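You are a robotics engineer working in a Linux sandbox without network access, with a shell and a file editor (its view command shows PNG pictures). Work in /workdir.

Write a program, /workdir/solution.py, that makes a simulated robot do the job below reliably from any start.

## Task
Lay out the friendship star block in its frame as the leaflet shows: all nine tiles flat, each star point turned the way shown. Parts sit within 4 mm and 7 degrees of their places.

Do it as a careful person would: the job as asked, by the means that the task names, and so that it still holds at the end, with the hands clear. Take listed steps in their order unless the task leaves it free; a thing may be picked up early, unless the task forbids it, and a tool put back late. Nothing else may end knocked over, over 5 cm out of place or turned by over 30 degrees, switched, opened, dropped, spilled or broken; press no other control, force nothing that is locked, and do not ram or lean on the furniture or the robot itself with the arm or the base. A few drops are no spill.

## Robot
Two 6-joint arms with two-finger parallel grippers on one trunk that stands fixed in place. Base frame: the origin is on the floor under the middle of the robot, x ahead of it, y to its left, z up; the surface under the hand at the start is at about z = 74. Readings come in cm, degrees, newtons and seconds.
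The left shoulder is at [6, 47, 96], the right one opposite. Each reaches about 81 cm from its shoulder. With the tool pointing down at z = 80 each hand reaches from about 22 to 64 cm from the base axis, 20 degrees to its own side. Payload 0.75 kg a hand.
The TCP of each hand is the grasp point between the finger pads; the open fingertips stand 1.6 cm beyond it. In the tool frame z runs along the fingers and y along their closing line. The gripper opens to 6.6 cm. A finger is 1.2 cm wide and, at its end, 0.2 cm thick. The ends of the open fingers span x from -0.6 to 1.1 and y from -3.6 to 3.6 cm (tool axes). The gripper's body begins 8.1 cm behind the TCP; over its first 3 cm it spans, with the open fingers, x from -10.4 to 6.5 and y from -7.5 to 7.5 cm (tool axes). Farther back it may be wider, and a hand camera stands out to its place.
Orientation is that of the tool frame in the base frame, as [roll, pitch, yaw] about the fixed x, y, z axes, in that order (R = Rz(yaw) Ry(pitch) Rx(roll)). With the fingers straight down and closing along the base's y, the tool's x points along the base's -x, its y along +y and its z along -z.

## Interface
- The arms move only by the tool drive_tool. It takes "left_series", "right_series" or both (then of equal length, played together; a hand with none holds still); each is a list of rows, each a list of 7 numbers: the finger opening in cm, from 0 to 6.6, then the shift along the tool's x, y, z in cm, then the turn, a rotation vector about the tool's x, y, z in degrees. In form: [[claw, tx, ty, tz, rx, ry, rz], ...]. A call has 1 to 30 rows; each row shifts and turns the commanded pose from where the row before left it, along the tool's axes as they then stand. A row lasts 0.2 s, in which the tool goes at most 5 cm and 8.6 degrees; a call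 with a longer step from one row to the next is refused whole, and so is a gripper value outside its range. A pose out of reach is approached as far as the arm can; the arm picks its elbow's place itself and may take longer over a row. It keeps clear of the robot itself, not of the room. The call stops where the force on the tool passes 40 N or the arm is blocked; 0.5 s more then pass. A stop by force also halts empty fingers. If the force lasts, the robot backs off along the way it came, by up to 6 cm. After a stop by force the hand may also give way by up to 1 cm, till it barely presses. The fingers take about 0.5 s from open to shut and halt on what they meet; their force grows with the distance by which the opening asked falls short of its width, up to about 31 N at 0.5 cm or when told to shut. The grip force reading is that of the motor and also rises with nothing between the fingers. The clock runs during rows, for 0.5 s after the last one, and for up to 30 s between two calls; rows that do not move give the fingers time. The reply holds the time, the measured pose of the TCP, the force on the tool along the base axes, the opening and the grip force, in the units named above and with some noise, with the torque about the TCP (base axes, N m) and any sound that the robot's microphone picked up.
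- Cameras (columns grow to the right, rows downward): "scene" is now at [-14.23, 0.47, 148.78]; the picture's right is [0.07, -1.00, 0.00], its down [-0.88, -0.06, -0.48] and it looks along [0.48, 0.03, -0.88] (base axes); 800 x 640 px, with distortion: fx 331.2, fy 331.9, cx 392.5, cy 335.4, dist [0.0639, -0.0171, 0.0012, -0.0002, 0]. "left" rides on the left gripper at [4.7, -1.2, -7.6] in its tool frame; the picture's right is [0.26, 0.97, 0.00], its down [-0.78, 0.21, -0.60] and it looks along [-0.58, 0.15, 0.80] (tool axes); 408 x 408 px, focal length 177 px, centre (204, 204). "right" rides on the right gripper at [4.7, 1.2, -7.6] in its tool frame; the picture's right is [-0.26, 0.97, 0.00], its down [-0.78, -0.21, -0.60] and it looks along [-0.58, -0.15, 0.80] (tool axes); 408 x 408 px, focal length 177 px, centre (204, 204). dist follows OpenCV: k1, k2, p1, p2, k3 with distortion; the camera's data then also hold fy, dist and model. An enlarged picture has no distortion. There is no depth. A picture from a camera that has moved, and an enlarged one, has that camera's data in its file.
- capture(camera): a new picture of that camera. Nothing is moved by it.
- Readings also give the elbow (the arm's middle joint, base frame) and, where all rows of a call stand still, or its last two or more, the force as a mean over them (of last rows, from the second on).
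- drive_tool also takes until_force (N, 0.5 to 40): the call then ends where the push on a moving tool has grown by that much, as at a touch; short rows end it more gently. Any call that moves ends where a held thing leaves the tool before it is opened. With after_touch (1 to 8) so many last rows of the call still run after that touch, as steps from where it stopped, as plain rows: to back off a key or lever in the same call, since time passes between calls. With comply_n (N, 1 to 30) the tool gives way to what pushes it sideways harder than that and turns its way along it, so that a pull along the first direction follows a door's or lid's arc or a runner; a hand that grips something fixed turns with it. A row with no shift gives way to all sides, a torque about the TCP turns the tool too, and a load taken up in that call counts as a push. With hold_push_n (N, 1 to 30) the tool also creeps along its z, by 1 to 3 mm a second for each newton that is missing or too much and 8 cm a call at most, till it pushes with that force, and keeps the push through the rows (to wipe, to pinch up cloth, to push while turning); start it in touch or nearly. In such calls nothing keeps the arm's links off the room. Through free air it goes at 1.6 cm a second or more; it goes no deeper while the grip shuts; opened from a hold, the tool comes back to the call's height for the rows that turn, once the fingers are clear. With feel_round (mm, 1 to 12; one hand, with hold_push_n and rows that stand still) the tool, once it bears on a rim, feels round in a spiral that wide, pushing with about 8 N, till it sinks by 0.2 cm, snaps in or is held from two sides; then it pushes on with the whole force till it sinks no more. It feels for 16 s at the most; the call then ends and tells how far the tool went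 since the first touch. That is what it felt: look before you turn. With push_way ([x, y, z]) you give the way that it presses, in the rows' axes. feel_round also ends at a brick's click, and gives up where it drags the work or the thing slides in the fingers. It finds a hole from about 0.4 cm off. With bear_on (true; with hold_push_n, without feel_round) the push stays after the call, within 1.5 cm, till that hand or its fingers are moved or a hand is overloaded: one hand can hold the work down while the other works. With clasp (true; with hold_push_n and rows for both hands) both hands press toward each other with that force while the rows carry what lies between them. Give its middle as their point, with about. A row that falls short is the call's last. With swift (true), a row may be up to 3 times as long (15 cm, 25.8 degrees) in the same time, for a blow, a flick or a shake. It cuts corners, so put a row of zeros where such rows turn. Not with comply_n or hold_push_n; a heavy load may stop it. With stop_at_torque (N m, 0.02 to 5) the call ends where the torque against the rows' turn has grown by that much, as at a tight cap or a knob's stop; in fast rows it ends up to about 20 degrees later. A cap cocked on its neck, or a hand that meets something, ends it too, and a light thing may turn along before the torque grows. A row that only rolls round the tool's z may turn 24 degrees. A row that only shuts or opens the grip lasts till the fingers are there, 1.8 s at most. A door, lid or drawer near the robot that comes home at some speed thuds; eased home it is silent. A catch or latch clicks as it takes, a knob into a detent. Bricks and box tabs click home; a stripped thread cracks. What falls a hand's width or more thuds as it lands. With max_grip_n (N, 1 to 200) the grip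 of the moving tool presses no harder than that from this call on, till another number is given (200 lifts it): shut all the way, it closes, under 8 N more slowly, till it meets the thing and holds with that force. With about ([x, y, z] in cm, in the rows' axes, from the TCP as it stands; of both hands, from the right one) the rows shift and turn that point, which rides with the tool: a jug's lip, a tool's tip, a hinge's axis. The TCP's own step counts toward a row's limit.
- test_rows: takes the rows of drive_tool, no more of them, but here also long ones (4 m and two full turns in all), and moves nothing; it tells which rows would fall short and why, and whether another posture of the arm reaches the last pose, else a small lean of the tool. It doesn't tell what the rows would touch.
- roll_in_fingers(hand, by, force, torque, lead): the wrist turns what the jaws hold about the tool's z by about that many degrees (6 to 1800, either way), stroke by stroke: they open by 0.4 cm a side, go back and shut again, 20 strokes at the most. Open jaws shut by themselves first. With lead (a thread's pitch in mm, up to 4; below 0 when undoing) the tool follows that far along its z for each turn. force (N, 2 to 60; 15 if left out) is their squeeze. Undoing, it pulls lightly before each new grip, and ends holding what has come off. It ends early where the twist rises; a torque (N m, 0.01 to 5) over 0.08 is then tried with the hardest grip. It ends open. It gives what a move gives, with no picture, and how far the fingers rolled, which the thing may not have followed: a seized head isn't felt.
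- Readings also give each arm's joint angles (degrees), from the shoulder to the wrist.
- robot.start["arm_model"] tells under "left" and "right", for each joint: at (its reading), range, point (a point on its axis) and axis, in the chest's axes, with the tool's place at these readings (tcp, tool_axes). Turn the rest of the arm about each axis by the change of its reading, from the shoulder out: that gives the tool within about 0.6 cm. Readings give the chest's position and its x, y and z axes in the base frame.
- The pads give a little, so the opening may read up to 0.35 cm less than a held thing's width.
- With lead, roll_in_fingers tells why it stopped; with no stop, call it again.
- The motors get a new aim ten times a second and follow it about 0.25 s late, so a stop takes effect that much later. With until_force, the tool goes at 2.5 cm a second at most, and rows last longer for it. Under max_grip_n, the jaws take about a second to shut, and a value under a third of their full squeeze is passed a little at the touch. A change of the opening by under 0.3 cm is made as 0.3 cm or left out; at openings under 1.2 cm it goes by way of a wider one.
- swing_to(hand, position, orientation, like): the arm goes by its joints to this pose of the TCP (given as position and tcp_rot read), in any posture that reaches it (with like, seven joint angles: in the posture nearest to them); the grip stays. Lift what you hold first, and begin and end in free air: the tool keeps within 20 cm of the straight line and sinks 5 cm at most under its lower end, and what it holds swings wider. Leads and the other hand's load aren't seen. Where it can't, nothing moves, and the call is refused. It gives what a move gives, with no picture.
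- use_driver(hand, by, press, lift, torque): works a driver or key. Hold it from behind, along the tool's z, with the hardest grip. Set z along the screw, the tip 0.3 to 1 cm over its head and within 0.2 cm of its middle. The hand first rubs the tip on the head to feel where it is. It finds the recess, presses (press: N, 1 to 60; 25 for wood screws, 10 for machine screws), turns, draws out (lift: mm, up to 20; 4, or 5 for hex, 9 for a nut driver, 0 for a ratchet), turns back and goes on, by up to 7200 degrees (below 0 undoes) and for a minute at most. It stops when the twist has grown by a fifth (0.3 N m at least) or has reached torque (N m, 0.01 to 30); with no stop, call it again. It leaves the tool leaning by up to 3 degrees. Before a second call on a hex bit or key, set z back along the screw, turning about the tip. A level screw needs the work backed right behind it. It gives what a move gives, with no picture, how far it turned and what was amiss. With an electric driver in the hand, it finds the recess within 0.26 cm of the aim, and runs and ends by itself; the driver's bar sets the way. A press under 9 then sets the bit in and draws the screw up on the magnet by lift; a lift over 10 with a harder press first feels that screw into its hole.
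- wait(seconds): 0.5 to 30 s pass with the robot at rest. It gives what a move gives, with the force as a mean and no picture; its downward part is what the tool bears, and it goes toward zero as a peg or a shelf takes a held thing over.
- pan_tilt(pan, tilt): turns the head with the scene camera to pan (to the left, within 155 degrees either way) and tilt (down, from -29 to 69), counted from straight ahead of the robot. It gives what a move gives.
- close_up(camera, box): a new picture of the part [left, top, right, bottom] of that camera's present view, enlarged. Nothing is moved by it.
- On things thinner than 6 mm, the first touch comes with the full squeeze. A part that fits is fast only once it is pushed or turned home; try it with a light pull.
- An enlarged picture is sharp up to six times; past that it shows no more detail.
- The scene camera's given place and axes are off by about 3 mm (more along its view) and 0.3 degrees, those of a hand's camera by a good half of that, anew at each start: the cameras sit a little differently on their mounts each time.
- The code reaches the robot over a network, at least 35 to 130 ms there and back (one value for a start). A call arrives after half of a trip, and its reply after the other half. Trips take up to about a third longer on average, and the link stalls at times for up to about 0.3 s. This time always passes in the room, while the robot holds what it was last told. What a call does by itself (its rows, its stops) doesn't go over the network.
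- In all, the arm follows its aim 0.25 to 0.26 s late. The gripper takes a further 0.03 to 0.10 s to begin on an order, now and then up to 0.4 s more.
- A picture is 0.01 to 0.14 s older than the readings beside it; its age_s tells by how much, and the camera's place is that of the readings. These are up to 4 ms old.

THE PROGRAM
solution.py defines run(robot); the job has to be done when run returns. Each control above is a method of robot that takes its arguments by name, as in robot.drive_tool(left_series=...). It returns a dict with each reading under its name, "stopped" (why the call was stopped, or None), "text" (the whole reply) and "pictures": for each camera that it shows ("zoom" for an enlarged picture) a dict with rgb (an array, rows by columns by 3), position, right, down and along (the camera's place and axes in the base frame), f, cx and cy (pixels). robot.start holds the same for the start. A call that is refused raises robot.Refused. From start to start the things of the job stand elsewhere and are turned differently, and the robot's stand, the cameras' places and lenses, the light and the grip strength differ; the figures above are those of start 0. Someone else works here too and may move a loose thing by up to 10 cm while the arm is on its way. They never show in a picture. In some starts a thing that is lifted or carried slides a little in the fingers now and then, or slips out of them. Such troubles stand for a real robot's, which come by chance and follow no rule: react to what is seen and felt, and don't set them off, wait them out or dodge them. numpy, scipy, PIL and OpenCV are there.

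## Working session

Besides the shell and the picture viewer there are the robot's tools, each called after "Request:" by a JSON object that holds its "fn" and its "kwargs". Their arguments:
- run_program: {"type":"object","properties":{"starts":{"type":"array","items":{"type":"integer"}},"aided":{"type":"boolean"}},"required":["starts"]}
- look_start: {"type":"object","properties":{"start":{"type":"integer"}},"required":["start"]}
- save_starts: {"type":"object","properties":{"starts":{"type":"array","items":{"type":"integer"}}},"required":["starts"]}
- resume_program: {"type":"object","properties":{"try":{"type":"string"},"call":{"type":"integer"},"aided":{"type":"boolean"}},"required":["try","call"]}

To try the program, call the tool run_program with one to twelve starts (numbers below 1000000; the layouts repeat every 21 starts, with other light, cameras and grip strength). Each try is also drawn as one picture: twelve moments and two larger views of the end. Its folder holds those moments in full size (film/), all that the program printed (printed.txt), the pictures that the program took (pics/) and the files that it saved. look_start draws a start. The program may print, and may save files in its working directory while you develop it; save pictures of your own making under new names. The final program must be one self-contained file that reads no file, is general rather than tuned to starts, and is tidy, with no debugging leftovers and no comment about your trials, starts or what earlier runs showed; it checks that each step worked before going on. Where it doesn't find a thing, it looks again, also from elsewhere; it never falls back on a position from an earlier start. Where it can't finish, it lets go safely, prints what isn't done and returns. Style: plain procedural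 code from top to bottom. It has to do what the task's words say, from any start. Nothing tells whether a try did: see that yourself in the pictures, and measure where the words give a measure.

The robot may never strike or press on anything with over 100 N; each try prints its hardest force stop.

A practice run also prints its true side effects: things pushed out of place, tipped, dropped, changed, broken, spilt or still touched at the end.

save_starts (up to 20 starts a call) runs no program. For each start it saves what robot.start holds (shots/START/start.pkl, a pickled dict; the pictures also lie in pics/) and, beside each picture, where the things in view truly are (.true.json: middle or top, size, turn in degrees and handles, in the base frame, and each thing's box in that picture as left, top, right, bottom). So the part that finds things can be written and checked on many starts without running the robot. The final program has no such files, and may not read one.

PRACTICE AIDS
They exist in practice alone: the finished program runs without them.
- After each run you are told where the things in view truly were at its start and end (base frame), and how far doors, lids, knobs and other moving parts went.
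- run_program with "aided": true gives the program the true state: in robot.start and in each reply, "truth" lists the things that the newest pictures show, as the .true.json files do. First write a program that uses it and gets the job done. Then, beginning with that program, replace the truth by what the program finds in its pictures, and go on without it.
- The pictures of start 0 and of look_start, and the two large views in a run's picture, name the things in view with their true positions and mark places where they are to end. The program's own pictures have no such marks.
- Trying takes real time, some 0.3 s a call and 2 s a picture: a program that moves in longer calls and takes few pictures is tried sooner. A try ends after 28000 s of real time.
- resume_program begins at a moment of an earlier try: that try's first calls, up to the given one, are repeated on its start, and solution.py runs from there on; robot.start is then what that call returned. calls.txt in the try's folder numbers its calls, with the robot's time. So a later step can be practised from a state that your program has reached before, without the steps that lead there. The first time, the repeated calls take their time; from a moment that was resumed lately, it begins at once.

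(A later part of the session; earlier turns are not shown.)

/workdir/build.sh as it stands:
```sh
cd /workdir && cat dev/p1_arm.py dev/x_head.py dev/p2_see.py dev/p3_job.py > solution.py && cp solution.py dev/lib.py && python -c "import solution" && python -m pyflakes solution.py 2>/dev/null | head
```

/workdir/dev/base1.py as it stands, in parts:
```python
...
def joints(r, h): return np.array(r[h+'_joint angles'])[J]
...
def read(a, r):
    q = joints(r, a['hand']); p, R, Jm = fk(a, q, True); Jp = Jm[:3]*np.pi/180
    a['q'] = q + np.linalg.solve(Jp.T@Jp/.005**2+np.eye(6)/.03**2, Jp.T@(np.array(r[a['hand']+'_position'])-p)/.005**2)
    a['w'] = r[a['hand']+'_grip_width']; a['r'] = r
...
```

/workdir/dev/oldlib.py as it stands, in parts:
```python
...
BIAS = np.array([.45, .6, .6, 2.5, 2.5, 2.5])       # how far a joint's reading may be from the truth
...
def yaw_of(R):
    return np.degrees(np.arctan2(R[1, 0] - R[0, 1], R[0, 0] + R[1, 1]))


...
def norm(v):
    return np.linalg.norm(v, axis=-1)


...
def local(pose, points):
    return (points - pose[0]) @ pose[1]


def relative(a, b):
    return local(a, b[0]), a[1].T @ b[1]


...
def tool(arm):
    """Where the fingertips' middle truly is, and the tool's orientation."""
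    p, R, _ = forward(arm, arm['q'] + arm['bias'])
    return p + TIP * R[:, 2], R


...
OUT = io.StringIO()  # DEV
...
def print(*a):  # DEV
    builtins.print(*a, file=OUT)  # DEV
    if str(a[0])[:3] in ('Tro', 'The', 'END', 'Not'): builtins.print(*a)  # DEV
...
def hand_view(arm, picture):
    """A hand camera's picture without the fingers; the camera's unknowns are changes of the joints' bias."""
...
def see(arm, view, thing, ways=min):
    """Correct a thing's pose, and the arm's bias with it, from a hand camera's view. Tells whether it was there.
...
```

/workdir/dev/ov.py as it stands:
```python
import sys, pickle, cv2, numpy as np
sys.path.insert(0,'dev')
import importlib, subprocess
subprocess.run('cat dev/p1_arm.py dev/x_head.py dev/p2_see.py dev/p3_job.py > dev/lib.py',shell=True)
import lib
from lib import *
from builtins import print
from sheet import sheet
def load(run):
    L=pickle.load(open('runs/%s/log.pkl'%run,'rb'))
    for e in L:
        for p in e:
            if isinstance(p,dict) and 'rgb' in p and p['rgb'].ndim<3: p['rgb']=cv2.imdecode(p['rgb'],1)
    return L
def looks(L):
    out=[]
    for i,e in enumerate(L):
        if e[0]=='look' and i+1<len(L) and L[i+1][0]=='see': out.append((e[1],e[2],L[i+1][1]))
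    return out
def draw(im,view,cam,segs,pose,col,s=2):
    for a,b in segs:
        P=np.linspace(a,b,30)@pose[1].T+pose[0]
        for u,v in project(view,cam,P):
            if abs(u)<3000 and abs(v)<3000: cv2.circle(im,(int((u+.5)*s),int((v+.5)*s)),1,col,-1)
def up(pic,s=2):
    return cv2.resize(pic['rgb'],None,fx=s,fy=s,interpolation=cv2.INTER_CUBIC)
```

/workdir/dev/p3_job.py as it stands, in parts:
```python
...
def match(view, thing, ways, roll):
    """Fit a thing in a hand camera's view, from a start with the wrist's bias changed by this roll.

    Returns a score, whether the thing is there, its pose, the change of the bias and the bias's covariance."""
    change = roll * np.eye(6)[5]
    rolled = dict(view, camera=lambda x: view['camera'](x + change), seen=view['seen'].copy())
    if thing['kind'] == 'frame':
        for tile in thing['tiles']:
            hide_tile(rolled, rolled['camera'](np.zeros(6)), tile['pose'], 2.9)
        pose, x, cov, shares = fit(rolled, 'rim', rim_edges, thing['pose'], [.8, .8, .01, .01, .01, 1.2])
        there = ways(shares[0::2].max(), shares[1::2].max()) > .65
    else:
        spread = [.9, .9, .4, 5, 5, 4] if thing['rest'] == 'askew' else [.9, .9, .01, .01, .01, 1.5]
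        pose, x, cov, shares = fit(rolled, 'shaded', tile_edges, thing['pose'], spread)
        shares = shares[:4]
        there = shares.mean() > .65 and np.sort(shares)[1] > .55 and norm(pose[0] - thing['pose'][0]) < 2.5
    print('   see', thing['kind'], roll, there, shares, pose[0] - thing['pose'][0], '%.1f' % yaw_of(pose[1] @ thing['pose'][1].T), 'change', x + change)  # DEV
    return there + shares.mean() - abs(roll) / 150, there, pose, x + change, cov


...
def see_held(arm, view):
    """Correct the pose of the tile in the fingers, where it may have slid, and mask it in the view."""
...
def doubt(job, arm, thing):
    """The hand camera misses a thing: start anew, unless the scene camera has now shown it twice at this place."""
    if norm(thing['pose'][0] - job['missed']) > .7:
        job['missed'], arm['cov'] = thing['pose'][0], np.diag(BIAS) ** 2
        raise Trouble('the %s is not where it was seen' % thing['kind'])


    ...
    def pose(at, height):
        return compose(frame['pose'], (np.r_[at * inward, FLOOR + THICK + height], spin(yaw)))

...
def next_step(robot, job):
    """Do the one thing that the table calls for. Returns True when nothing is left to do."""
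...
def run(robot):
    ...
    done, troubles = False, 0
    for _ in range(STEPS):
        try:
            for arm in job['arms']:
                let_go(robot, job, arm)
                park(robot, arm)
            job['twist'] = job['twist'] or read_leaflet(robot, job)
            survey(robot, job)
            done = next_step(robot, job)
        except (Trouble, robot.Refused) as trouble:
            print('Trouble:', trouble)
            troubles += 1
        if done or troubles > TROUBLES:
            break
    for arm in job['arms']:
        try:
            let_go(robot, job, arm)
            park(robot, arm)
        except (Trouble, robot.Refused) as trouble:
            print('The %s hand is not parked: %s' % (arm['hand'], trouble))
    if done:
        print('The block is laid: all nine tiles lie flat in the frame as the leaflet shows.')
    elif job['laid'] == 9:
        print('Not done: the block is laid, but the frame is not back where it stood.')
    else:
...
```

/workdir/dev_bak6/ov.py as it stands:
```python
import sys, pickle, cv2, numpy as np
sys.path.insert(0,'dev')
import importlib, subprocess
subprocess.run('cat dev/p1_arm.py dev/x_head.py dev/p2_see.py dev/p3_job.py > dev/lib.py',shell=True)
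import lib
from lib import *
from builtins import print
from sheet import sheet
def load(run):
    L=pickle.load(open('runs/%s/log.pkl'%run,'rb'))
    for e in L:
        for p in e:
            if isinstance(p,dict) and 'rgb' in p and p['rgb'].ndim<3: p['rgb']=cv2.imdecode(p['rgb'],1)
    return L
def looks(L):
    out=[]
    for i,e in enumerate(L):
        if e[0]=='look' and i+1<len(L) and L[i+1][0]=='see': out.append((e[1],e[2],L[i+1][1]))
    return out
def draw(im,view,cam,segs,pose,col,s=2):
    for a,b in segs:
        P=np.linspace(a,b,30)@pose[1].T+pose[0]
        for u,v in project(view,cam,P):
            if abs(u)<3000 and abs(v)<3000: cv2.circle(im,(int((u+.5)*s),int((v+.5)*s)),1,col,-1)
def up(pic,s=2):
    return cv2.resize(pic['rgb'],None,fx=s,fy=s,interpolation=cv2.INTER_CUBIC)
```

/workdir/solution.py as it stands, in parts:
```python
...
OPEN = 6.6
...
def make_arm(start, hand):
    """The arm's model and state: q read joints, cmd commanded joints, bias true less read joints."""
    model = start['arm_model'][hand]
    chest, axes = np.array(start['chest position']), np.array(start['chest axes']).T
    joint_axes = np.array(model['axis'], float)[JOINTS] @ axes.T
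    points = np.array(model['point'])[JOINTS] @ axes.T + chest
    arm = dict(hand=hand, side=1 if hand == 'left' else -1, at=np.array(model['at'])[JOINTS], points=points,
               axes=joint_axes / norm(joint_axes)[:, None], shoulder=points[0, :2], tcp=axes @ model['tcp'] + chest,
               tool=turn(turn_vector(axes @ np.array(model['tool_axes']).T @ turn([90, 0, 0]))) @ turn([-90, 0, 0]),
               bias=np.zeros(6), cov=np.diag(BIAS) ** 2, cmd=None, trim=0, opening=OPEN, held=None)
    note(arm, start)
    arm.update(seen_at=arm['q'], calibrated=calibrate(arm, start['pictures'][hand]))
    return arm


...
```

```bash
cd /workdir && cat > dev/t44.py <<'E'
from ov import *
import oldlib as O, lib as N, time
rng=np.random.default_rng(1)
n=0;E=[]
for r in sys.argv[1:]:
    ls=looks(load(r))
    for i,(arm,pic,thing) in enumerate(ls):
        if arm['held'] is not None or i<3 or thing['kind']!='frame': continue
        a=dict(arm); t=dict(thing); O.OUT.truncate(0); O.OUT.seek(0)
        if not O.see(a,O.hand_view(a,pic),t): continue
        ref=relative(tool(a),t['pose'])
        noise=rng.normal(size=6)*[.3,.15,.15,2,1.5,0]; noise[5]=rng.uniform(-9,9)
        b=dict(arm,bias=a['bias']+noise,cov=np.diag(BIAS)**2,seen_at=arm['q']); u=dict(thing)
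        N.OUT.truncate(0); N.OUT.seek(0)
        v=N.hand_view(b,pic); b['bias']=a['bias']+noise; ok=N.see(b,v,u)
        e=local(u['pose'],tool(b)[0])-local(t['pose'],tool(a)[0]); E.append(norm(e[:2]))
        if norm(e[:2])>.4 and n<5:
            n+=1; print(r,i,len(thing['tiles']),'noise',noise,'err',e); print(O.OUT.getvalue()[:150]); print(N.OUT.getvalue())
print(len(E),np.percentile(E,[50,80,90,100]))
E
python dev/t44.py 021_start0 021_start1 021_start5 021_start9 021_start14 021_start17 020_start2 020_start11 020_start16 019_start3 019_start8 019_start18
```

```text
021_start0 44 9 noise [-0.14  0.09  0.01 -0.58 -1.17  4.51] err [-1.08 -0.02  0.11]
   see frame True [0.97 0.   0.   1.   0.   0.   0.   0.  ] [0.22 0.46 0.  ] 0.1 bias [-0.44 -0.08  0.1   3.41  1.14  2.32]

   see frame 0 True [0.   0.48 0.   1.   0.98 0.   0.   0.  ] [ 1.16  0.45 -0.  ] -0.5 change [ 0.16 -0.18  0.17  0.76  1.28 -4.06]
   see frame -4 True [0.94 0.   0.   0.97 0.   0.   0.   0.  ] [0.25 0.17 0.  ] 0.1 change [-0.    0.1   0.13  0.25  0.7  -4.21]
   see frame 4 True [0.   0.74 0.   1.   0.98 0.   0.   0.  ] [ 1.44  0.47 -0.  ] -1.1 change [ 0.28 -0.32  0.15  0.45  1.38 -2.95]
   see frame -8 True [0.97 0.36 0.   1.   0.   0.   0.   0.  ] [-0.1   0.38 -0.  ] 0.5 change [-0.16  0.05  0.07  1.22  1.13 -5.78]
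   see frame 8 True [0.   0.92 0.   1.   0.98 0.   0.   0.  ] [ 1.62  0.47 -0.  ] -1.7 change [ 0.4  -0.46  0.11  0.26  1.69 -1.86]
   see frame -12 False [0.3  0.84 0.   1.   0.   0.   0.   0.  ] [-0.42  0.36  0.  ] 1.1 change [-0.28  0.13  0.07  1.56  1.23 -7.  ]
   see frame 12 False [0.21 0.19 0.   0.08 0.17 0.54 0.   0.18] [ 1.02 -1.25  0.  ] -0.6 change [ 0.49  0.42  0.38 -0.2   2.96  7.59]
   bias True [-0.31 -0.31  0.25  3.28  1.35  3.88] [0.4  0.44 0.51 1.02 1.09 1.28]

021_start0 46 9 noise [ 0.06  0.03  0.32 -2.22 -0.57  7.51] err [ 0.12  0.69 -0.45]
   see frame True [0.   0.   0.97 1.   0.   0.   0.   0.  ] [-0.09 -0.17  0.  ] 0.1 bias [-0.41 -0.08  0.07  3.41  1.11  2.35]

   see frame 0 True [0.92 0.   0.94 0.   0.   0.   0.   1.  ] [-0.23 -0.88  0.  ] -1.1 change [ 0.28  0.31  0.02  1.63 -0.82 -5.82]
   see frame -4 True [0.92 0.   0.92 0.   0.   0.   0.   0.82] [-0.16 -0.75  0.  ] -0.4 change [ 0.17  0.29  0.03  1.75 -0.83 -6.77]
   see frame 4 True [0.88 0.   0.89 0.   0.   0.   0.   1.  ] [-0.28 -1.03  0.  ] -1.8 change [ 0.39  0.39  0.04  1.36 -0.91 -4.8 ]
   see frame -8 True [1.   0.   0.95 0.96 0.   0.   0.   0.  ] [-0.08  0.12  0.  ] 0.0 change [-0.05  0.09  0.05  2.04 -0.35 -7.47]
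   see frame 8 True [0.87 0.   0.89 0.   0.   0.   0.   1.  ] [-0.34 -1.22  0.  ] -2.5 change [ 0.5   0.47  0.05  1.06 -0.98 -3.67]
   see frame -12 True [1.   0.   0.95 0.89 0.   0.   0.   0.  ] [-0.04  0.29  0.  ] 0.7 change [-0.17  0.03  0.04  2.3  -0.3  -8.5 ]
   see frame 12 False [0.13 0.   0.18 0.14 0.3  0.   0.   0.11] [-0.38 -1.42  0.  ] -0.5 change [ 0.27  0.57  0.01  2.67 -3.04  7.57]
   bias True [-0.07  0.27  0.41  2.82 -0.27  4.04] [0.39 0.41 0.53 0.75 1.03 1.18]

021_start5 39 9 noise [ 0.27  0.05 -0.12  1.46 -0.75  6.39] err [-1.02  0.06  0.06]
   see frame True [1.   0.97 0.   0.   0.   0.   0.   0.  ] [-0.16 -0.21  0.  ] 0.0 bias [-0.04  0.04 -0.04  0.82  1.32 -2.72]

   see frame 0 True [0.   0.97 0.   0.88 1.   0.   0.   0.  ] [ 0.73 -0.76 -0.  ] 1.0 change [ 0.11 -0.14  0.14 -1.    1.16 -5.41]
   see frame -4 True [1.   0.97 0.   1.   0.   0.   0.   0.  ] [-0.24 -0.53 -0.  ] 0.6 change [-0.06 -0.04  0.01 -0.96  1.1  -6.01]
   see frame 4 True [0.   0.94 0.   0.86 1.   0.   0.   0.  ] [ 1.   -0.77 -0.  ] 1.6 change [ 0.23 -0.29  0.11 -1.36  1.33 -4.19]
   see frame -8 True [1.   0.95 0.   1.   0.   0.   0.   0.  ] [-0.46 -0.47  0.  ] -0.1 change [-0.17  0.08  0.03 -0.7   0.99 -7.04]
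   see frame 8 True [0.   0.97 0.   0.84 1.   0.   0.   0.  ] [ 1.29 -0.8  -0.  ] 2.2 change [ 0.35 -0.44  0.08 -1.72  1.43 -3.  ]
   see frame -12 False [0.54 0.97 0.   1.   0.   0.   0.   0.  ] [-0.68 -0.41  0.  ] -0.7 change [-0.28  0.2   0.06 -0.42  0.88 -8.07]
   see frame 12 False [0.15 0.19 0.   0.15 0.13 0.   0.   0.36] [1.12 0.13 0.  ] 0.8 change [ 0.31  0.23  0.38 -1.64  2.83  6.94]
   bias True [ 0.34 -0.06 -0.02  1.28  1.74 -1.74] [0.4  0.44 0.51 0.84 0.83 1.22]

021_start5 42 9 noise [-0.33  0.03 -0.07  0.47  1.14 -6.29] err [0.02 0.87 0.38]
   see frame True [0.   1.   1.   0.18 0.   0.   0.   0.  ] [ 0.2   0.12 -0.  ] 0.2 bias [ 0.04  0.01 -0.04  0.79  1.3  -2.74]

   see frame 0 True [0.24 0.88 1.   0.24 0.   0.   0.   0.  ] [ 0.17 -0.4  -0.  ] -0.8 change [-0.14 -0.15 -0.04  0.42 -1.06  4.01]
   see frame -4 True [0.6 0.  1.  0.  0.  0.  0.  1. ] [ 0.12 -0.95 -0.  ] -1.3 change [-0.31 -0.35 -0.06  0.69 -0.82  3.01]
   see frame 4 True [0.   1.   1.   0.18 0.   0.   0.   0.  ] [ 0.27  0.07 -0.  ] -0.4 change [ 0.02 -0.09 -0.06 -0.17 -0.77  5.23]
   see frame -8 True [0.84 0.   1.   0.   0.   0.   0.   1.  ] [ 0.07 -1.29 -0.  ] -1.8 change [-0.46 -0.43 -0.05  1.04 -0.88  1.9 ]
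   see frame 8 True [0.12 1.   1.   0.   0.   0.   0.   0.  ] [ 0.32  0.31 -0.  ] 0.2 change [ 0.16 -0.05 -0.07 -0.45 -0.79  6.2 ]
   see frame -12 False [0.   0.   0.1  0.12 0.3  0.   0.   0.29] [-0.67 -1.04 -0.  ] -0.4 change [-0.39  0.09  0.23 -3.14  2.92 -7.6 ]
   see frame 12 True [0.54 0.11 1.   0.   0.   1.   0.   0.  ] [0.34 0.77 0.  ] 0.9 change [ 0.33  0.05 -0.1  -0.24 -1.4   6.69]
   bias True [-0.75 -0.38 -0.16  2.3   1.55 -7.12] [0.4  0.48 0.53 1.09 1.28 1.23]

021_start5 43 9 noise [ 0.37 -0.04 -0.12  1.5   0.38  7.54] err [ 0.13 -0.54  0.1 ]
   see frame True [0.   1.   0.87 0.   0.   0.   0.   0.  ] [ 0.76 -0.2   0.  ] 0.0 bias [ 0.13  0.01  0.02  0.78  1.32 -2.63]

   see frame 0 False [0.18 0.   0.24 0.   0.   0.32 0.48 0.  ] [-0.13  0.74  0.  ] 0.3 change [ 0.14 -0.13 -0.27 -0.03 -2.99 -2.37]
   see frame -4 False [0.   0.96 0.6  0.   0.   0.   0.11 0.  ] [-0.14  0.16 -0.  ] 0.6 change [ 0.08 -0.06 -0.07 -2.46 -0.18 -6.73]
   see frame 4 False [0.24 0.25 0.19 0.   0.   0.17 0.51 0.  ] [0.03 0.81 0.  ] 0.3 change [ 0.19 -0.14 -0.29 -0.31 -3.57  1.31]
   see frame -8 False [0.   0.93 0.5  0.   0.   0.   0.18 0.  ] [-0.14 -0.09 -0.  ] 0.0 change [-0.05 -0.17 -0.09 -2.11 -0.19 -7.82]
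   see frame 8 False [0.18 0.13 0.26 0.   0.   0.14 0.51 0.  ] [ 0.29  1.04 -0.  ] 0.3 change [ 0.29 -0.23 -0.37 -0.2  -4.26  4.82]
   see frame -12 False [0.3  0.   0.24 0.   0.   0.   0.64 0.48] [-0.76 -0.68 -0.  ] -0.1 change [ -0.3   -0.12  -0.01  -3.02   1.12 -10.23]
   see frame 12 False [0.18 0.12 0.26 0.   0.   0.07 0.3  0.  ] [-0.03  1.23  0.  ] 0.5 change [ 0.28  0.06 -0.28 -0.56 -4.71  7.92]
   bias False [ 0.5  -0.04 -0.1   2.29  1.7   4.91] [0.43 0.57 0.57 2.36 2.36 2.36]

60 [0.11 0.58 0.9  1.23]
```

```bash
cd /workdir && python - <<'E'
def edit(p, pairs):
    s=open(p).read()
    for a,b in pairs:
        assert s.count(a)==1,(a,s.count(a))
        s=s.replace(a,b)
    open(p,'w').write(s)
edit('dev/p3_job.py',[("""    return there + shares.mean() - abs(roll) / 150, there, pose, x + change, cov
""","""    surprise = abs(roll) / 2 + x @ np.linalg.solve(view['cov'], x) + 2 * norm(pose[0] - thing['pose'][0]) ** 2
    return there + shares.mean() - surprise / 60, there, pose, x + change, cov
""")])
E
cat > dev/t45.py <<'E'
from ov import *
import oldlib as O, lib as N, time
rng=np.random.default_rng(1)
res={}
for r in sys.argv[1:]:
    ls=looks(load(r))
    for i,(arm,pic,thing) in enumerate(ls):
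        if i<3: continue
        kind='tile' if thing['kind']!='frame' else 'held' if arm['held'] is not None else 'full' if sum(t['rest']=='floor' for t in thing['tiles'])>4 else 'empty'
        if kind in('tile','held') and rng.random()<.7: continue
        a=dict(arm); t=dict(thing); v=O.hand_view(a,pic)
        if kind=='held': O.see_held(a,v)
        if not O.see(a,v,t): continue
        for big in 0,1:
            noise=big*rng.normal(size=6)*[.3,.15,.15,2,1.5,0]; noise[5]=big*rng.uniform(-10,10)
            for name,M in ('old',O),('new',N):
                b=dict(arm,bias=a['bias']+noise,cov=np.diag(BIAS)**2,seen_at=arm['q']); u=dict(thing)
                v=M.hand_view(b,pic); b['bias']=a['bias']+noise
                if kind=='held': M.see_held(b,v)
                ok=M.see(b,v,u)
                e=local(u['pose'],tool(b)[0])-local(t['pose'],tool(a)[0])
                res.setdefault((kind,big,name),[]).append((ok,norm(e[:2]),abs(yaw_of(relative(u['pose'],tool(b))[1]@relative(t['pose'],tool(a))[1].T)),np.sqrt(b['cov'][5,5])))
for k,v in sorted(res.items()):
    w=np.array(v,float); g=w[w[:,0]>0]
    print(k,'n',len(w),'seen',len(g),'xy',np.percentile(g[:,1],[50,90,100]),'>.4:',(g[:,1]>.4).sum(),'yaw',np.percentile(g[:,2],[50,90,100]),'sd',np.percentile(g[:,3],[0,50,100]))
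E
python dev/t45.py 021_start0 021_start1 021_start5 021_start9 021_start14 021_start17 020_start2 020_start11 020_start16 019_start3 019_start8 019_start18
```

```text
('empty', 0, 'new') n 19 seen 19 xy [0.06 0.14 0.28] >.4: 0 yaw [0.03 0.08 0.12] sd [1.08 1.12 1.28]
('empty', 0, 'old') n 19 seen 19 xy [0.06 0.14 0.28] >.4: 0 yaw [0.03 0.08 0.12] sd [1.08 1.12 1.28]
('empty', 1, 'new') n 19 seen 19 xy [0.06 0.18 0.35] >.4: 0 yaw [0.02 0.11 0.13] sd [1.08 1.13 1.28]
('empty', 1, 'old') n 19 seen 19 xy [0.06 0.18 0.36] >.4: 0 yaw [0.02 0.1  0.13] sd [1.08 1.13 1.28]
('full', 0, 'new') n 41 seen 41 xy [0.05 0.16 0.67] >.4: 1 yaw [0.04 0.32 1.31] sd [1.1  1.19 1.47]
('full', 0, 'old') n 41 seen 38 xy [0.04 0.13 0.19] >.4: 0 yaw [0.03 0.09 1.31] sd [1.1  1.2  1.47]
('full', 1, 'new') n 41 seen 41 xy [0.12 0.73 1.1 ] >.4: 8 yaw [0.09 0.51 2.15] sd [1.1  1.19 1.48]
('full', 1, 'old') n 41 seen 36 xy [0.16 0.78 1.1 ] >.4: 10 yaw [0.12 0.6  0.95] sd [1.1  1.2  1.42]
('held', 0, 'new') n 60 seen 60 xy [0.02 0.05 0.13] >.4: 0 yaw [0.01 0.04 0.13] sd [1.1  1.14 1.33]
('held', 0, 'old') n 60 seen 60 xy [0.02 0.05 0.13] >.4: 0 yaw [0.01 0.04 0.13] sd [1.1  1.14 1.33]
('held', 1, 'new') n 60 seen 60 xy [0.04 0.12 0.3 ] >.4: 0 yaw [0.02 0.13 0.73] sd [1.1  1.14 1.33]
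('held', 1, 'old') n 60 seen 60 xy [0.04 0.12 0.3 ] >.4: 0 yaw [0.03 0.17 0.87] sd [1.1  1.14 1.33]
('tile', 0, 'new') n 72 seen 72 xy [0.02 0.06 0.1 ] >.4: 0 yaw [0.1  0.28 1.29] sd [1.49 1.56 2.11]
('tile', 0, 'old') n 72 seen 72 xy [0.02 0.06 0.1 ] >.4: 0 yaw [0.1  0.28 0.5 ] sd [1.49 1.56 2.11]
('tile', 1, 'new') n 72 seen 72 xy [0.07 0.13 0.29] >.4: 0 yaw [0.44 0.93 1.64] sd [1.49 1.57 2.11]
('tile', 1, 'old') n 72 seen 50 xy [0.08 0.15 0.41] >.4: 1 yaw [0.86 2.1  2.89] sd [1.49 1.6  2.12]
```

```bash
cd /workdir && python - <<'E'
def edit(p, pairs):
    s=open(p).read()
    for a,b in pairs:
        assert s.count(a)==1,(a,s.count(a))
        s=s.replace(a,b)
    open(p,'w').write(s)
edit('dev/p1_arm.py',[
('''"""The arm's model and state: q read joints, cmd commanded joints, bias true less read joints."""''',
 '''"""The arm's model and state.

    q are the read joints, cmd the commanded ones, bias is true less read, and proven is the bias after the last step
    that worked."""'''),
("""               bias=np.zeros(6), cov=np.diag(BIAS) ** 2, cmd=None, trim=0, opening=OPEN, held=None)""",
 """               bias=np.zeros(6), proven=np.zeros(6), cov=np.diag(BIAS) ** 2, cmd=None, trim=0, opening=OPEN, held=None)"""),
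])
edit('dev/p3_job.py',[
("""    if norm(thing['pose'][0] - job['missed']) > .7:
        job['missed'], arm['cov'] = thing['pose'][0], np.diag(BIAS) ** 2
""","""    arm['bias'] = arm['proven']
    if norm(thing['pose'][0] - job['missed']) > .7:
        job['missed'] = thing['pose'][0]
"""),
("""            done = next_step(robot, job)
        except (Trouble, robot.Refused) as trouble:
            print('Trouble:', trouble)
            troubles += 1
""","""            done = next_step(robot, job)
            for arm in job['arms']:
                arm['proven'] = arm['bias']
        except (Trouble, robot.Refused) as trouble:
            print('Trouble:', trouble)
            troubles += 1
            for arm in job['arms']:
                arm.update(bias=arm['proven'], cov=np.diag(BIAS) ** 2)
"""),
])
E
sh build.sh; grep -n -A28 "^def approach" solution.py
```

```text
930:def approach(robot, job, arm, thing, hold, height, opening):
931-    """Bring the fingertips over a pose on a thing and look at the thing, from other places too if it isn't seen."""
932-    seen, before = False, thing['pose'][0]
933-    for shift in LOOK_FROM:
934-        p, R = raised(compose(thing['pose'], hold), height)
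935-        move(robot, arm, [(p + (0 if seen else spin(bearing(arm, p)) @ shift), R)], opening=opening)
936-        seen = see(arm, look(robot, arm), thing) or seen
937-        (p, R), (tip, now) = compose(thing['pose'], hold), tool(arm)
938-        if seen and norm((p - tip)[:2]) < 1.2 and norm(turn_vector(now.T @ R)) < 3 or not reachable(arm, (p, R), 12):
939-            break
940-    if not seen:
941-        doubt(job, arm, thing)
942-    job['shift'] = job['shift'] + np.clip(.5 * (thing['pose'][0] - before), -.6, .6) * [1, 1, 0]
943-    if not reachable(arm, (p, R), 12):
944-        raise Trouble('the %s lies farther off than it seemed' % thing['kind'])
945-    return p, R
946-
947-
948-def take(robot, job, arm, thing, hold, width, upright):
949-    """Come down on a thing and shut the fingers."""
950-    pose = approach(robot, job, arm, thing, hold, 4.5, OPEN)
951-    move(robot, arm, [raised(pose, 3.2)], 1)
952-    lower(robot, arm, pose, .4, upright)
953-    grip(robot, arm, 0)
954-    print('   grip', arm['width'], tool(arm)[0] - pose[0])  # DEV
955-    if abs(arm['width'] - width) > .35:
956-        raise Trouble('the fingers missed the %s' % thing['kind'])
957-
958-
```

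Request:
{"fn": "run_program", "kwargs": {"starts": [1007,2003,2004,2005,2006,2007,2008,2009,2010,2011,2012,2013], "aided": true}}

```text
start 1007: the program ran to its end; ended at 583 s after 396 calls; force stops 0; side effects: none; picture: runs/024_start1007/film.png
truly, at the start (base frame, cm): block frame middle [56.2, -1.5, 74.8], turned 108.0 degrees; corner tile middle [40.2, 18.9, 74.8], turned -33.0 degrees; star point tile middle [39.5, -19.9, 74.8], turned 55.0 degrees; corner tile middle [50.7, -22.7, 74.8], turned -29.0 degrees; star point tile middle [38.5, 32.0, 74.8], turned 109.0 degrees; centre tile middle [32.8, -8.1, 74.8], turned -14.0 degrees; star point tile middle [55.1, -32.1, 74.8], turned 61.0 degrees; corner tile middle [60.8, -22.9, 74.8], turned -140.0 degrees; star point tile middle [52.2, 24.2, 74.8], turned 68.0 degrees; corner tile middle [63.6, 19.9, 74.8], turned 98.0 degrees
truly, at the end (base frame, cm): block frame middle [55.5, 0.3, 74.8], turned 107.0 degrees; corner tile middle [52.1, -6.2, 75.6], turned -73.0 degrees; star point tile middle [57.0, -4.7, 75.6], turned -163.0 degrees; corner tile middle [58.7, 6.7, 75.6], turned -73.0 degrees; star point tile middle [50.6, -1.4, 75.6], turned 107.0 degrees; centre tile middle [55.4, 0.2, 75.6], turned -73.0 degrees; star point tile middle [60.3, 1.7, 75.6], turned -73.0 degrees; corner tile middle [61.8, -3.2, 75.6], turned -163.0 degrees; star point tile middle [53.9, 5.1, 75.6], turned 17.0 degrees; corner tile middle [49.0, 3.5, 75.6], turned 17.0 degrees
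The block is laid: all nine tiles lie flat in the frame as the leaflet shows.
END laid 9

start 2003: the program ran to its end; ended at 527 s after 371 calls; force stops 0; side effects: none; picture: runs/024_start2003/film.png
truly, at the start (base frame, cm): block frame middle [40.9, -6.8, 74.8], turned -12.0 degrees; corner tile middle [62.7, 24.7, 74.8], turned 117.0 degrees; star point tile middle [66.3, -39.5, 74.8], turned -89.0 degrees; corner tile middle [55.5, -34.3, 74.8], turned 167.0 degrees; star point tile middle [27.1, 9.8, 74.8], turned 89.0 degrees; centre tile middle [42.2, 12.4, 74.8], turned -91.0 degrees; star point tile middle [27.0, -29.7, 74.8], turned 103.0 degrees; corner tile middle [58.5, -23.0, 74.8], turned 80.0 degrees; star point tile middle [49.1, 23.0, 74.8], turned 12.0 degrees; corner tile middle [59.9, 9.7, 74.8], turned -26.0 degrees
truly, at the end (base frame, cm): block frame middle [40.8, -7.0, 74.8], turned -8.0 degrees; corner tile middle [36.5, -1.3, 75.6], turned -8.0 degrees; star point tile middle [46.0, -7.8, 75.6], turned -98.0 degrees; corner tile middle [46.7, -2.8, 75.6], turned 172.0 degrees; star point tile middle [41.6, -2.0, 75.6], turned -7.0 degrees; centre tile middle [40.9, -7.1, 75.6], turned 172.0 degrees; star point tile middle [40.2, -12.1, 75.6], turned 172.0 degrees; corner tile middle [45.2, -12.9, 75.6], turned 82.0 degrees; star point tile middle [35.9, -6.4, 75.6], turned 82.0 degrees; corner tile middle [35.2, -11.4, 75.6], turned -98.0 degrees
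The block is laid: all nine tiles lie flat in the frame as the leaflet shows.
END laid 9

start 2004: the program ran to its end; ended at 584 s after 389 calls; force stops 0; side effects: none; picture: runs/024_start2004/film.png
truly, at the start (base frame, cm): block frame middle [43.3, -1.6, 74.8], turned -178.0 degrees; corner tile middle [53.1, 25.2, 74.8], turned 78.0 degrees; star point tile middle [33.1, -20.8, 74.8], turned -157.0 degrees; corner tile middle [67.1, -29.1, 74.8], turned 180.0 degrees; star point tile middle [70.5, 23.0, 74.8], turned -56.0 degrees; centre tile middle [60.1, 10.3, 74.8], turned -109.0 degrees; star point tile middle [44.2, -34.3, 74.8], turned 91.0 degrees; corner tile middle [58.2, -18.7, 74.8], turned -152.0 degrees; star point tile middle [36.6, 19.1, 74.8], turned -109.0 degrees; corner tile middle [61.7, -1.0, 74.8], turned -139.0 degrees
truly, at the end (base frame, cm): block frame middle [40.7, -2.1, 74.8], turned -176.0 degrees; corner tile middle [35.3, 2.4, 75.6], turned 4.0 degrees; star point tile middle [41.3, -7.3, 75.6], turned -176.0 degrees; corner tile middle [36.2, -7.7, 75.6], turned -176.0 degrees; star point tile middle [35.8, -2.7, 75.6], turned 94.0 degrees; centre tile middle [40.9, -2.3, 75.6], turned -176.0 degrees; star point tile middle [45.9, -1.9, 75.6], turned -86.0 degrees; corner tile middle [46.3, -6.9, 75.6], turned -176.0 degrees; star point tile middle [40.4, 2.9, 75.6], turned 5.0 degrees; corner tile middle [45.5, 3.2, 75.6], turned -175.0 degrees
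Trouble: the corner lies farther off than it seemed
The block is laid: all nine tiles lie flat in the frame as the leaflet shows.
END laid 9

start 2005: the program ran to its end; ended at 602 s after 393 calls; force stops 0; side effects: none; picture: runs/024_start2005/film.png
truly, at the start (base frame, cm): block frame middle [53.1, -5.8, 74.8], turned -83.0 degrees; corner tile middle [35.6, 11.7, 74.8], turned -123.0 degrees; star point tile middle [56.6, -42.2, 74.8], turned -64.0 degrees; corner tile middle [51.7, -32.1, 74.8], turned 17.0 degrees; star point tile middle [45.0, 17.5, 74.8], turned -138.0 degrees; centre tile middle [56.6, 16.3, 74.8], turned -19.0 degrees; star point tile middle [31.5, -18.7, 74.8], turned -158.0 degrees; corner tile middle [66.1, -32.4, 74.8], turned 177.0 degrees; star point tile middle [40.6, 34.5, 74.8], turned -164.0 degrees; corner tile middle [65.8, 26.7, 74.8], turned -85.0 degrees
truly, at the end (base frame, cm): block frame middle [52.5, -5.0, 74.8], turned -82.0 degrees; corner tile middle [48.0, -10.9, 75.6], turned -172.0 degrees; star point tile middle [57.4, -4.5, 75.6], turned -82.0 degrees; corner tile middle [56.7, 0.6, 75.6], turned 8.0 degrees; star point tile middle [51.7, -0.1, 75.6], turned 8.0 degrees; centre tile middle [52.4, -5.1, 75.6], turned -82.0 degrees; star point tile middle [53.1, -10.2, 75.6], turned -172.0 degrees; corner tile middle [58.1, -9.5, 75.6], turned -172.0 degrees; star point tile middle [47.3, -5.8, 75.6], turned 98.0 degrees; corner tile middle [46.7, -0.8, 75.6], turned -172.0 degrees
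Trouble: the hand does not come down where it should
Trouble: a move was stopped: stopped in row 2 (right hand): the held thing left the tool; the commanded pose is now the measured one
The block is laid: all nine tiles lie flat in the frame as the leaflet shows.
END laid 9

start 2006: the program ran to its end; ended at 562 s after 373 calls; force stops 0; side effects: none; picture: runs/024_start2006/film.png
truly, at the start (base frame, cm): block frame middle [54.9, 2.2, 74.8], turned -93.0 degrees; corner tile middle [54.4, 34.4, 74.8], turned 89.0 degrees; star point tile middle [56.1, -31.5, 74.8], turned -55.0 degrees; corner tile middle [46.7, -29.7, 74.8], turned 121.0 degrees; star point tile middle [50.0, 23.6, 74.8], turned 104.0 degrees; centre tile middle [31.5, 1.9, 74.8], turned -175.0 degrees; star point tile middle [44.0, -18.0, 74.8], turned 2.0 degrees; corner tile middle [52.6, -18.6, 74.8], turned 17.0 degrees; star point tile middle [35.1, 10.6, 74.8], turned 103.0 degrees; corner tile middle [59.8, 19.4, 74.8], turned 113.0 degrees
truly, at the end (base frame, cm): block frame middle [54.3, 1.3, 74.8], turned -95.0 degrees; corner tile middle [59.7, 6.1, 75.6], turned 85.0 degrees; star point tile middle [49.2, 1.9, 75.6], turned 85.0 degrees; corner tile middle [48.7, -3.2, 75.6], turned 175.0 degrees; star point tile middle [59.3, 1.0, 75.6], turned -95.0 degrees; centre tile middle [54.3, 1.5, 75.6], turned -95.0 degrees; star point tile middle [53.8, -3.6, 75.6], turned 175.0 degrees; corner tile middle [49.6, 6.9, 75.6], turned 85.0 degrees; star point tile middle [54.7, 6.5, 75.6], turned -5.0 degrees; corner tile middle [58.9, -4.0, 75.6], turned 175.0 degrees
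Trouble: a move was stopped: stopped in row 8 (left hand): the held thing left the tool; the commanded pose is now the measured one
Trouble: a move was stopped: stopped in row 1 (left hand): the held thing left the tool; the commanded pose is now the measured one
The block is laid: all nine tiles lie flat in the frame as the leaflet shows.
END laid 9

start 2007: the program ran to its end; ended at 545 s after 367 calls; force stops 0; side effects: none; picture: runs/024_start2007/film.png
truly, at the start (base frame, cm): block frame middle [39.8, -7.4, 74.8], turned -172.0 degrees; corner tile middle [50.0, 26.6, 74.8], turned 30.0 degrees; star point tile middle [33.7, -30.0, 74.8], turned 11.0 degrees; corner tile middle [60.2, -13.5, 74.8], turned -94.0 degrees; star point tile middle [57.8, 5.5, 74.8], turned 37.0 degrees; centre tile middle [54.1, 17.7, 74.8], turned -112.0 degrees; star point tile middle [41.8, -32.5, 74.8], turned -137.0 degrees; corner tile middle [68.0, -37.3, 74.8], turned 173.0 degrees; star point tile middle [34.8, 28.1, 74.8], turned 63.0 degrees; corner tile middle [64.6, 20.3, 74.8], turned 81.0 degrees
truly, at the end (base frame, cm): block frame middle [39.7, -7.9, 74.8], turned -172.0 degrees; corner tile middle [35.5, -13.7, 75.6], turned -82.0 degrees; star point tile middle [40.5, -13.0, 75.6], turned -172.0 degrees; corner tile middle [45.5, -12.3, 75.6], turned -82.0 degrees; star point tile middle [39.1, -2.8, 75.6], turned 8.0 degrees; centre tile middle [39.8, -8.0, 75.6], turned -172.0 degrees; star point tile middle [44.9, -7.3, 75.6], turned -82.0 degrees; corner tile middle [44.2, -2.2, 75.6], turned -172.0 degrees; star point tile middle [34.8, -8.6, 75.6], turned 98.0 degrees; corner tile middle [34.0, -3.6, 75.6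], turned 8.0 degrees
The block is laid: all nine tiles lie flat in the frame as the leaflet shows.
END laid 9

start 2008: the program ran to its end; ended at 604 s after 399 calls; force stops 0; side effects: none; picture: runs/024_start2008/film.png
truly, at the start (base frame, cm): block frame middle [57.4, -0.8, 74.8], turned -88.0 degrees; corner tile middle [32.1, 29.8, 74.8], turned -110.0 degrees; star point tile middle [42.7, -25.1, 74.8], turned 100.0 degrees; corner tile middle [54.1, -26.5, 74.8], turned -114.0 degrees; star point tile middle [29.8, -5.4, 74.8], turned 141.0 degrees; centre tile middle [60.2, 22.9, 74.8], turned 11.0 degrees; star point tile middle [65.7, -19.6, 74.8], turned 0.0 degrees; corner tile middle [48.1, -40.8, 74.8], turned -178.0 degrees; star point tile middle [37.4, 11.2, 74.8], turned -71.0 degrees; corner tile middle [62.7, 31.9, 74.8], turned 57.0 degrees
truly, at the end (base frame, cm): block frame middle [57.0, -0.2, 74.8], turned -87.0 degrees; corner tile middle [52.1, -5.7, 75.6], turned -177.0 degrees; star point tile middle [56.7, 4.7, 75.6], turned 3.0 degrees; corner tile middle [62.2, -5.2, 75.6], turned -177.0 degrees; star point tile middle [57.2, -5.4, 75.6], turned -177.0 degrees; centre tile middle [57.0, -0.4, 75.6], turned -87.0 degrees; star point tile middle [62.1, -0.1, 75.6], turned -87.0 degrees; corner tile middle [61.8, 5.0, 75.6], turned -177.0 degrees; star point tile middle [51.9, -0.6, 75.6], turned 93.0 degrees; corner tile middle [51.6, 4.5, 75.6], turned -87.0 degrees
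The block is laid: all nine tiles lie flat in the frame as the leaflet shows.
END laid 9

start 2009: the program ran to its end; ended at 584 s after 392 calls; force stops 0; side effects: none; picture: runs/024_start2009/film.png
truly, at the start (base frame, cm): block frame middle [53.6, -8.7, 74.8], turned 1.0 degrees; corner tile middle [37.9, 12.7, 74.8], turned 8.0 degrees; star point tile middle [32.6, -15.4, 74.8], turned 20.0 degrees; corner tile middle [29.1, -32.0, 74.8], turned -104.0 degrees; star point tile middle [39.1, 29.6, 74.8], turned 11.0 degrees; centre tile middle [47.8, 30.9, 74.8], turned 61.0 degrees; star point tile middle [57.7, -24.9, 74.8], turned -135.0 degrees; corner tile middle [45.8, -37.8, 74.8], turned 115.0 degrees; star point tile middle [61.0, 8.7, 74.8], turned 57.0 degrees; corner tile middle [63.3, 24.3, 74.8], turned -111.0 degrees
truly, at the end (base frame, cm): block frame middle [52.7, -7.6, 74.8], turned 3.0 degrees; corner tile middle [47.8, -13.1, 75.6], turned -87.0 degrees; star point tile middle [52.9, -12.8, 75.6], turned -177.0 degrees; corner tile middle [57.4, -2.3, 75.6], turned -177.0 degrees; star point tile middle [47.6, -8.0, 75.6], turned 93.0 degrees; centre tile middle [52.6, -7.8, 75.6], turned 3.0 degrees; star point tile middle [57.7, -7.5, 75.6], turned -87.0 degrees; corner tile middle [58.0, -12.6, 75.6], turned 93.0 degrees; star point tile middle [52.4, -2.6, 75.6], turned 3.0 degrees; corner tile middle [47.3, -2.9, 75.6], turned -177.0 degrees
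The block is laid: all nine tiles lie flat in the frame as the leaflet shows.
END laid 9

start 2010: the program ran to its end; ended at 628 s after 413 calls; force stops 0; side effects: none; picture: runs/024_start2010/film.png
truly, at the start (base frame, cm): block frame middle [60.7, -4.6, 74.8], turned 91.0 degrees; corner tile middle [67.5, 12.3, 74.8], turned 103.0 degrees; star point tile middle [44.5, -18.5, 74.8], turned -1.0 degrees; corner tile middle [50.9, -33.1, 74.8], turned 61.0 degrees; star point tile middle [51.2, 24.1, 74.8], turned -43.0 degrees; centre tile middle [35.3, -6.1, 74.8], turned 74.0 degrees; star point tile middle [29.5, -34.7, 74.8], turned 78.0 degrees; corner tile middle [61.0, -26.7, 74.8], turned -20.0 degrees; star point tile middle [44.0, 34.5, 74.8], turned 76.0 degrees; corner tile middle [64.5, 25.3, 74.8], turned 120.0 degrees
truly, at the end (base frame, cm): block frame middle [60.4, -2.6, 74.8], turned 91.0 degrees; corner tile middle [55.4, -7.9, 75.6], turned 1.0 degrees; star point tile middle [65.5, -2.6, 75.6], turned -89.0 degrees; corner tile middle [65.3, 2.5, 75.6], turned 1.0 degrees; star point tile middle [60.2, 2.4, 75.6], turned 1.0 degrees; centre tile middle [60.4, -2.7, 75.6], turned 1.0 degrees; star point tile middle [60.5, -7.8, 75.6], turned -179.0 degrees; corner tile middle [65.6, -7.7, 75.6], turned 1.0 degrees; star point tile middle [55.3, -2.8, 75.6], turned 91.0 degrees; corner tile middle [55.1, 2.3, 75.6], turned 1.0 degrees
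The block is laid: all nine tiles lie flat in the frame as the leaflet shows.
END laid 9

start 2011: the program ran to its end; ended at 575 s after 378 calls; force stops 0; side effects: none; picture: runs/024_start2011/film.png
truly, at the start (base frame, cm): block frame middle [50.7, -4.5, 74.8], turned -13.0 degrees; corner tile middle [59.7, 25.8, 74.8], turned 168.0 degrees; star point tile middle [36.7, -27.7, 74.8], turned -157.0 degrees; corner tile middle [52.9, -26.8, 74.8], turned -90.0 degrees; star point tile middle [40.9, 14.6, 74.8], turned -159.0 degrees; centre tile middle [49.9, 20.1, 74.8], turned -43.0 degrees; star point tile middle [62.4, -24.9, 74.8], turned 87.0 degrees; corner tile middle [45.6, -36.8, 74.8], turned -40.0 degrees; star point tile middle [51.1, 33.7, 74.8], turned -78.0 degrees; corner tile middle [71.1, 24.6, 74.8], turned -71.0 degrees
truly, at the end (base frame, cm): block frame middle [51.1, -3.9, 74.8], turned -10.0 degrees; corner tile middle [45.2, -8.1, 75.6], turned 80.0 degrees; star point tile middle [50.2, -9.0, 75.6], turned 170.0 degrees; corner tile middle [55.2, -9.9, 75.6], turned -100.0 degrees; star point tile middle [51.9, 1.0, 75.6], turned -10.0 degrees; centre tile middle [51.1, -4.0, 75.6], turned 170.0 degrees; star point tile middle [56.1, -4.9, 75.6], turned -100.0 degrees; corner tile middle [56.9, 0.2, 75.6], turned -100.0 degrees; star point tile middle [46.1, -3.1, 75.6], turned 80.0 degrees; corner tile middle [46.8, 1.9, 75.6], turned 170.0 degrees
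The block is laid: all nine tiles lie flat in the frame as the leaflet shows.
END laid 9

start 2012: the program ran to its end; ended at 564 s after 377 calls; force stops 0; side effects: none; picture: runs/024_start2012/film.png
truly, at the start (base frame, cm): block frame middle [57.9, -14.8, 74.8], turned 88.0 degrees; corner tile middle [33.2, 11.2, 74.8], turned 123.0 degrees; star point tile middle [33.2, -29.2, 74.8], turned 33.0 degrees; corner tile middle [56.6, -39.6, 74.8], turned 40.0 degrees; star point tile middle [40.1, -8.9, 74.8], turned -104.0 degrees; centre tile middle [47.0, 26.7, 74.8], turned -16.0 degrees; star point tile middle [43.6, -35.1, 74.8], turned 119.0 degrees; corner tile middle [47.7, -48.3, 74.8], turned 141.0 degrees; star point tile middle [56.1, 15.1, 74.8], turned 59.0 degrees; corner tile middle [67.3, 10.5, 74.8], turned 14.0 degrees
truly, at the end (base frame, cm): block frame middle [57.4, -13.8, 74.8], turned 88.0 degrees; corner tile middle [52.0, -18.8, 75.6], turned 88.0 degrees; star point tile middle [57.5, -8.7, 75.6], turned -2.0 degrees; corner tile middle [62.2, -19.2, 75.6], turned -2.0 degrees; star point tile middle [62.4, -14.1, 75.6], turned -92.0 degrees; centre tile middle [57.3, -13.9, 75.6], turned -92.0 degrees; star point tile middle [57.1, -19.0, 75.6], turned 178.0 degrees; corner tile middle [62.6, -8.9, 75.6], turned 178.0 degrees; star point tile middle [52.2, -13.7, 75.6], turned 88.0 degrees; corner tile middle [52.4, -8.5, 75.6], turned -92.0 degrees
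Trouble: the hand does not come down where it should
The block is laid: all nine tiles lie flat in the frame as the leaflet shows.
END laid 9

start 2013: the program ran to its end; ended at 536 s after 367 calls; force stops 0; side effects: none; picture: runs/024_start2013/film.png
truly, at the start (base frame, cm): block frame middle [57.4, -8.2, 74.8], turned -94.0 degrees; corner tile middle [52.8, 13.5, 74.8], turned 135.0 degrees; star point tile middle [46.3, -36.8, 74.8], turned -121.0 degrees; corner tile middle [58.5, -38.8, 74.8], turned -162.0 degrees; star point tile middle [43.9, 16.9, 74.8], turned 41.0 degrees; centre tile middle [39.0, 1.9, 74.8], turned -39.0 degrees; star point tile middle [64.6, -26.6, 74.8], turned -177.0 degrees; corner tile middle [34.3, -12.2, 74.8], turned -12.0 degrees; star point tile middle [45.9, 29.7, 74.8], turned -30.0 degrees; corner tile middle [61.5, 12.5, 74.8], turned -27.0 degrees
truly, at the end (base frame, cm): block frame middle [56.6, -7.8, 74.8], turned -94.0 degrees; corner tile middle [51.2, -12.6, 75.6], turned 86.0 degrees; star point tile middle [56.2, -13.0, 75.6], turned 176.0 degrees; corner tile middle [61.3, -13.3, 75.6], turned 176.0 degrees; star point tile middle [56.8, -2.8, 75.6], turned -4.0 degrees; centre tile middle [56.6, -7.9, 75.6], turned -94.0 degrees; star point tile middle [61.7, -8.3, 75.6], turned -94.0 degrees; corner tile middle [61.9, -3.1, 75.6], turned -93.0 degrees; star point tile middle [51.6, -7.6, 75.6], turned 86.0 degrees; corner tile middle [51.8, -2.5, 75.6], turned -94.0 degrees
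The block is laid: all nine tiles lie flat in the frame as the leaflet shows.
END laid 9
```

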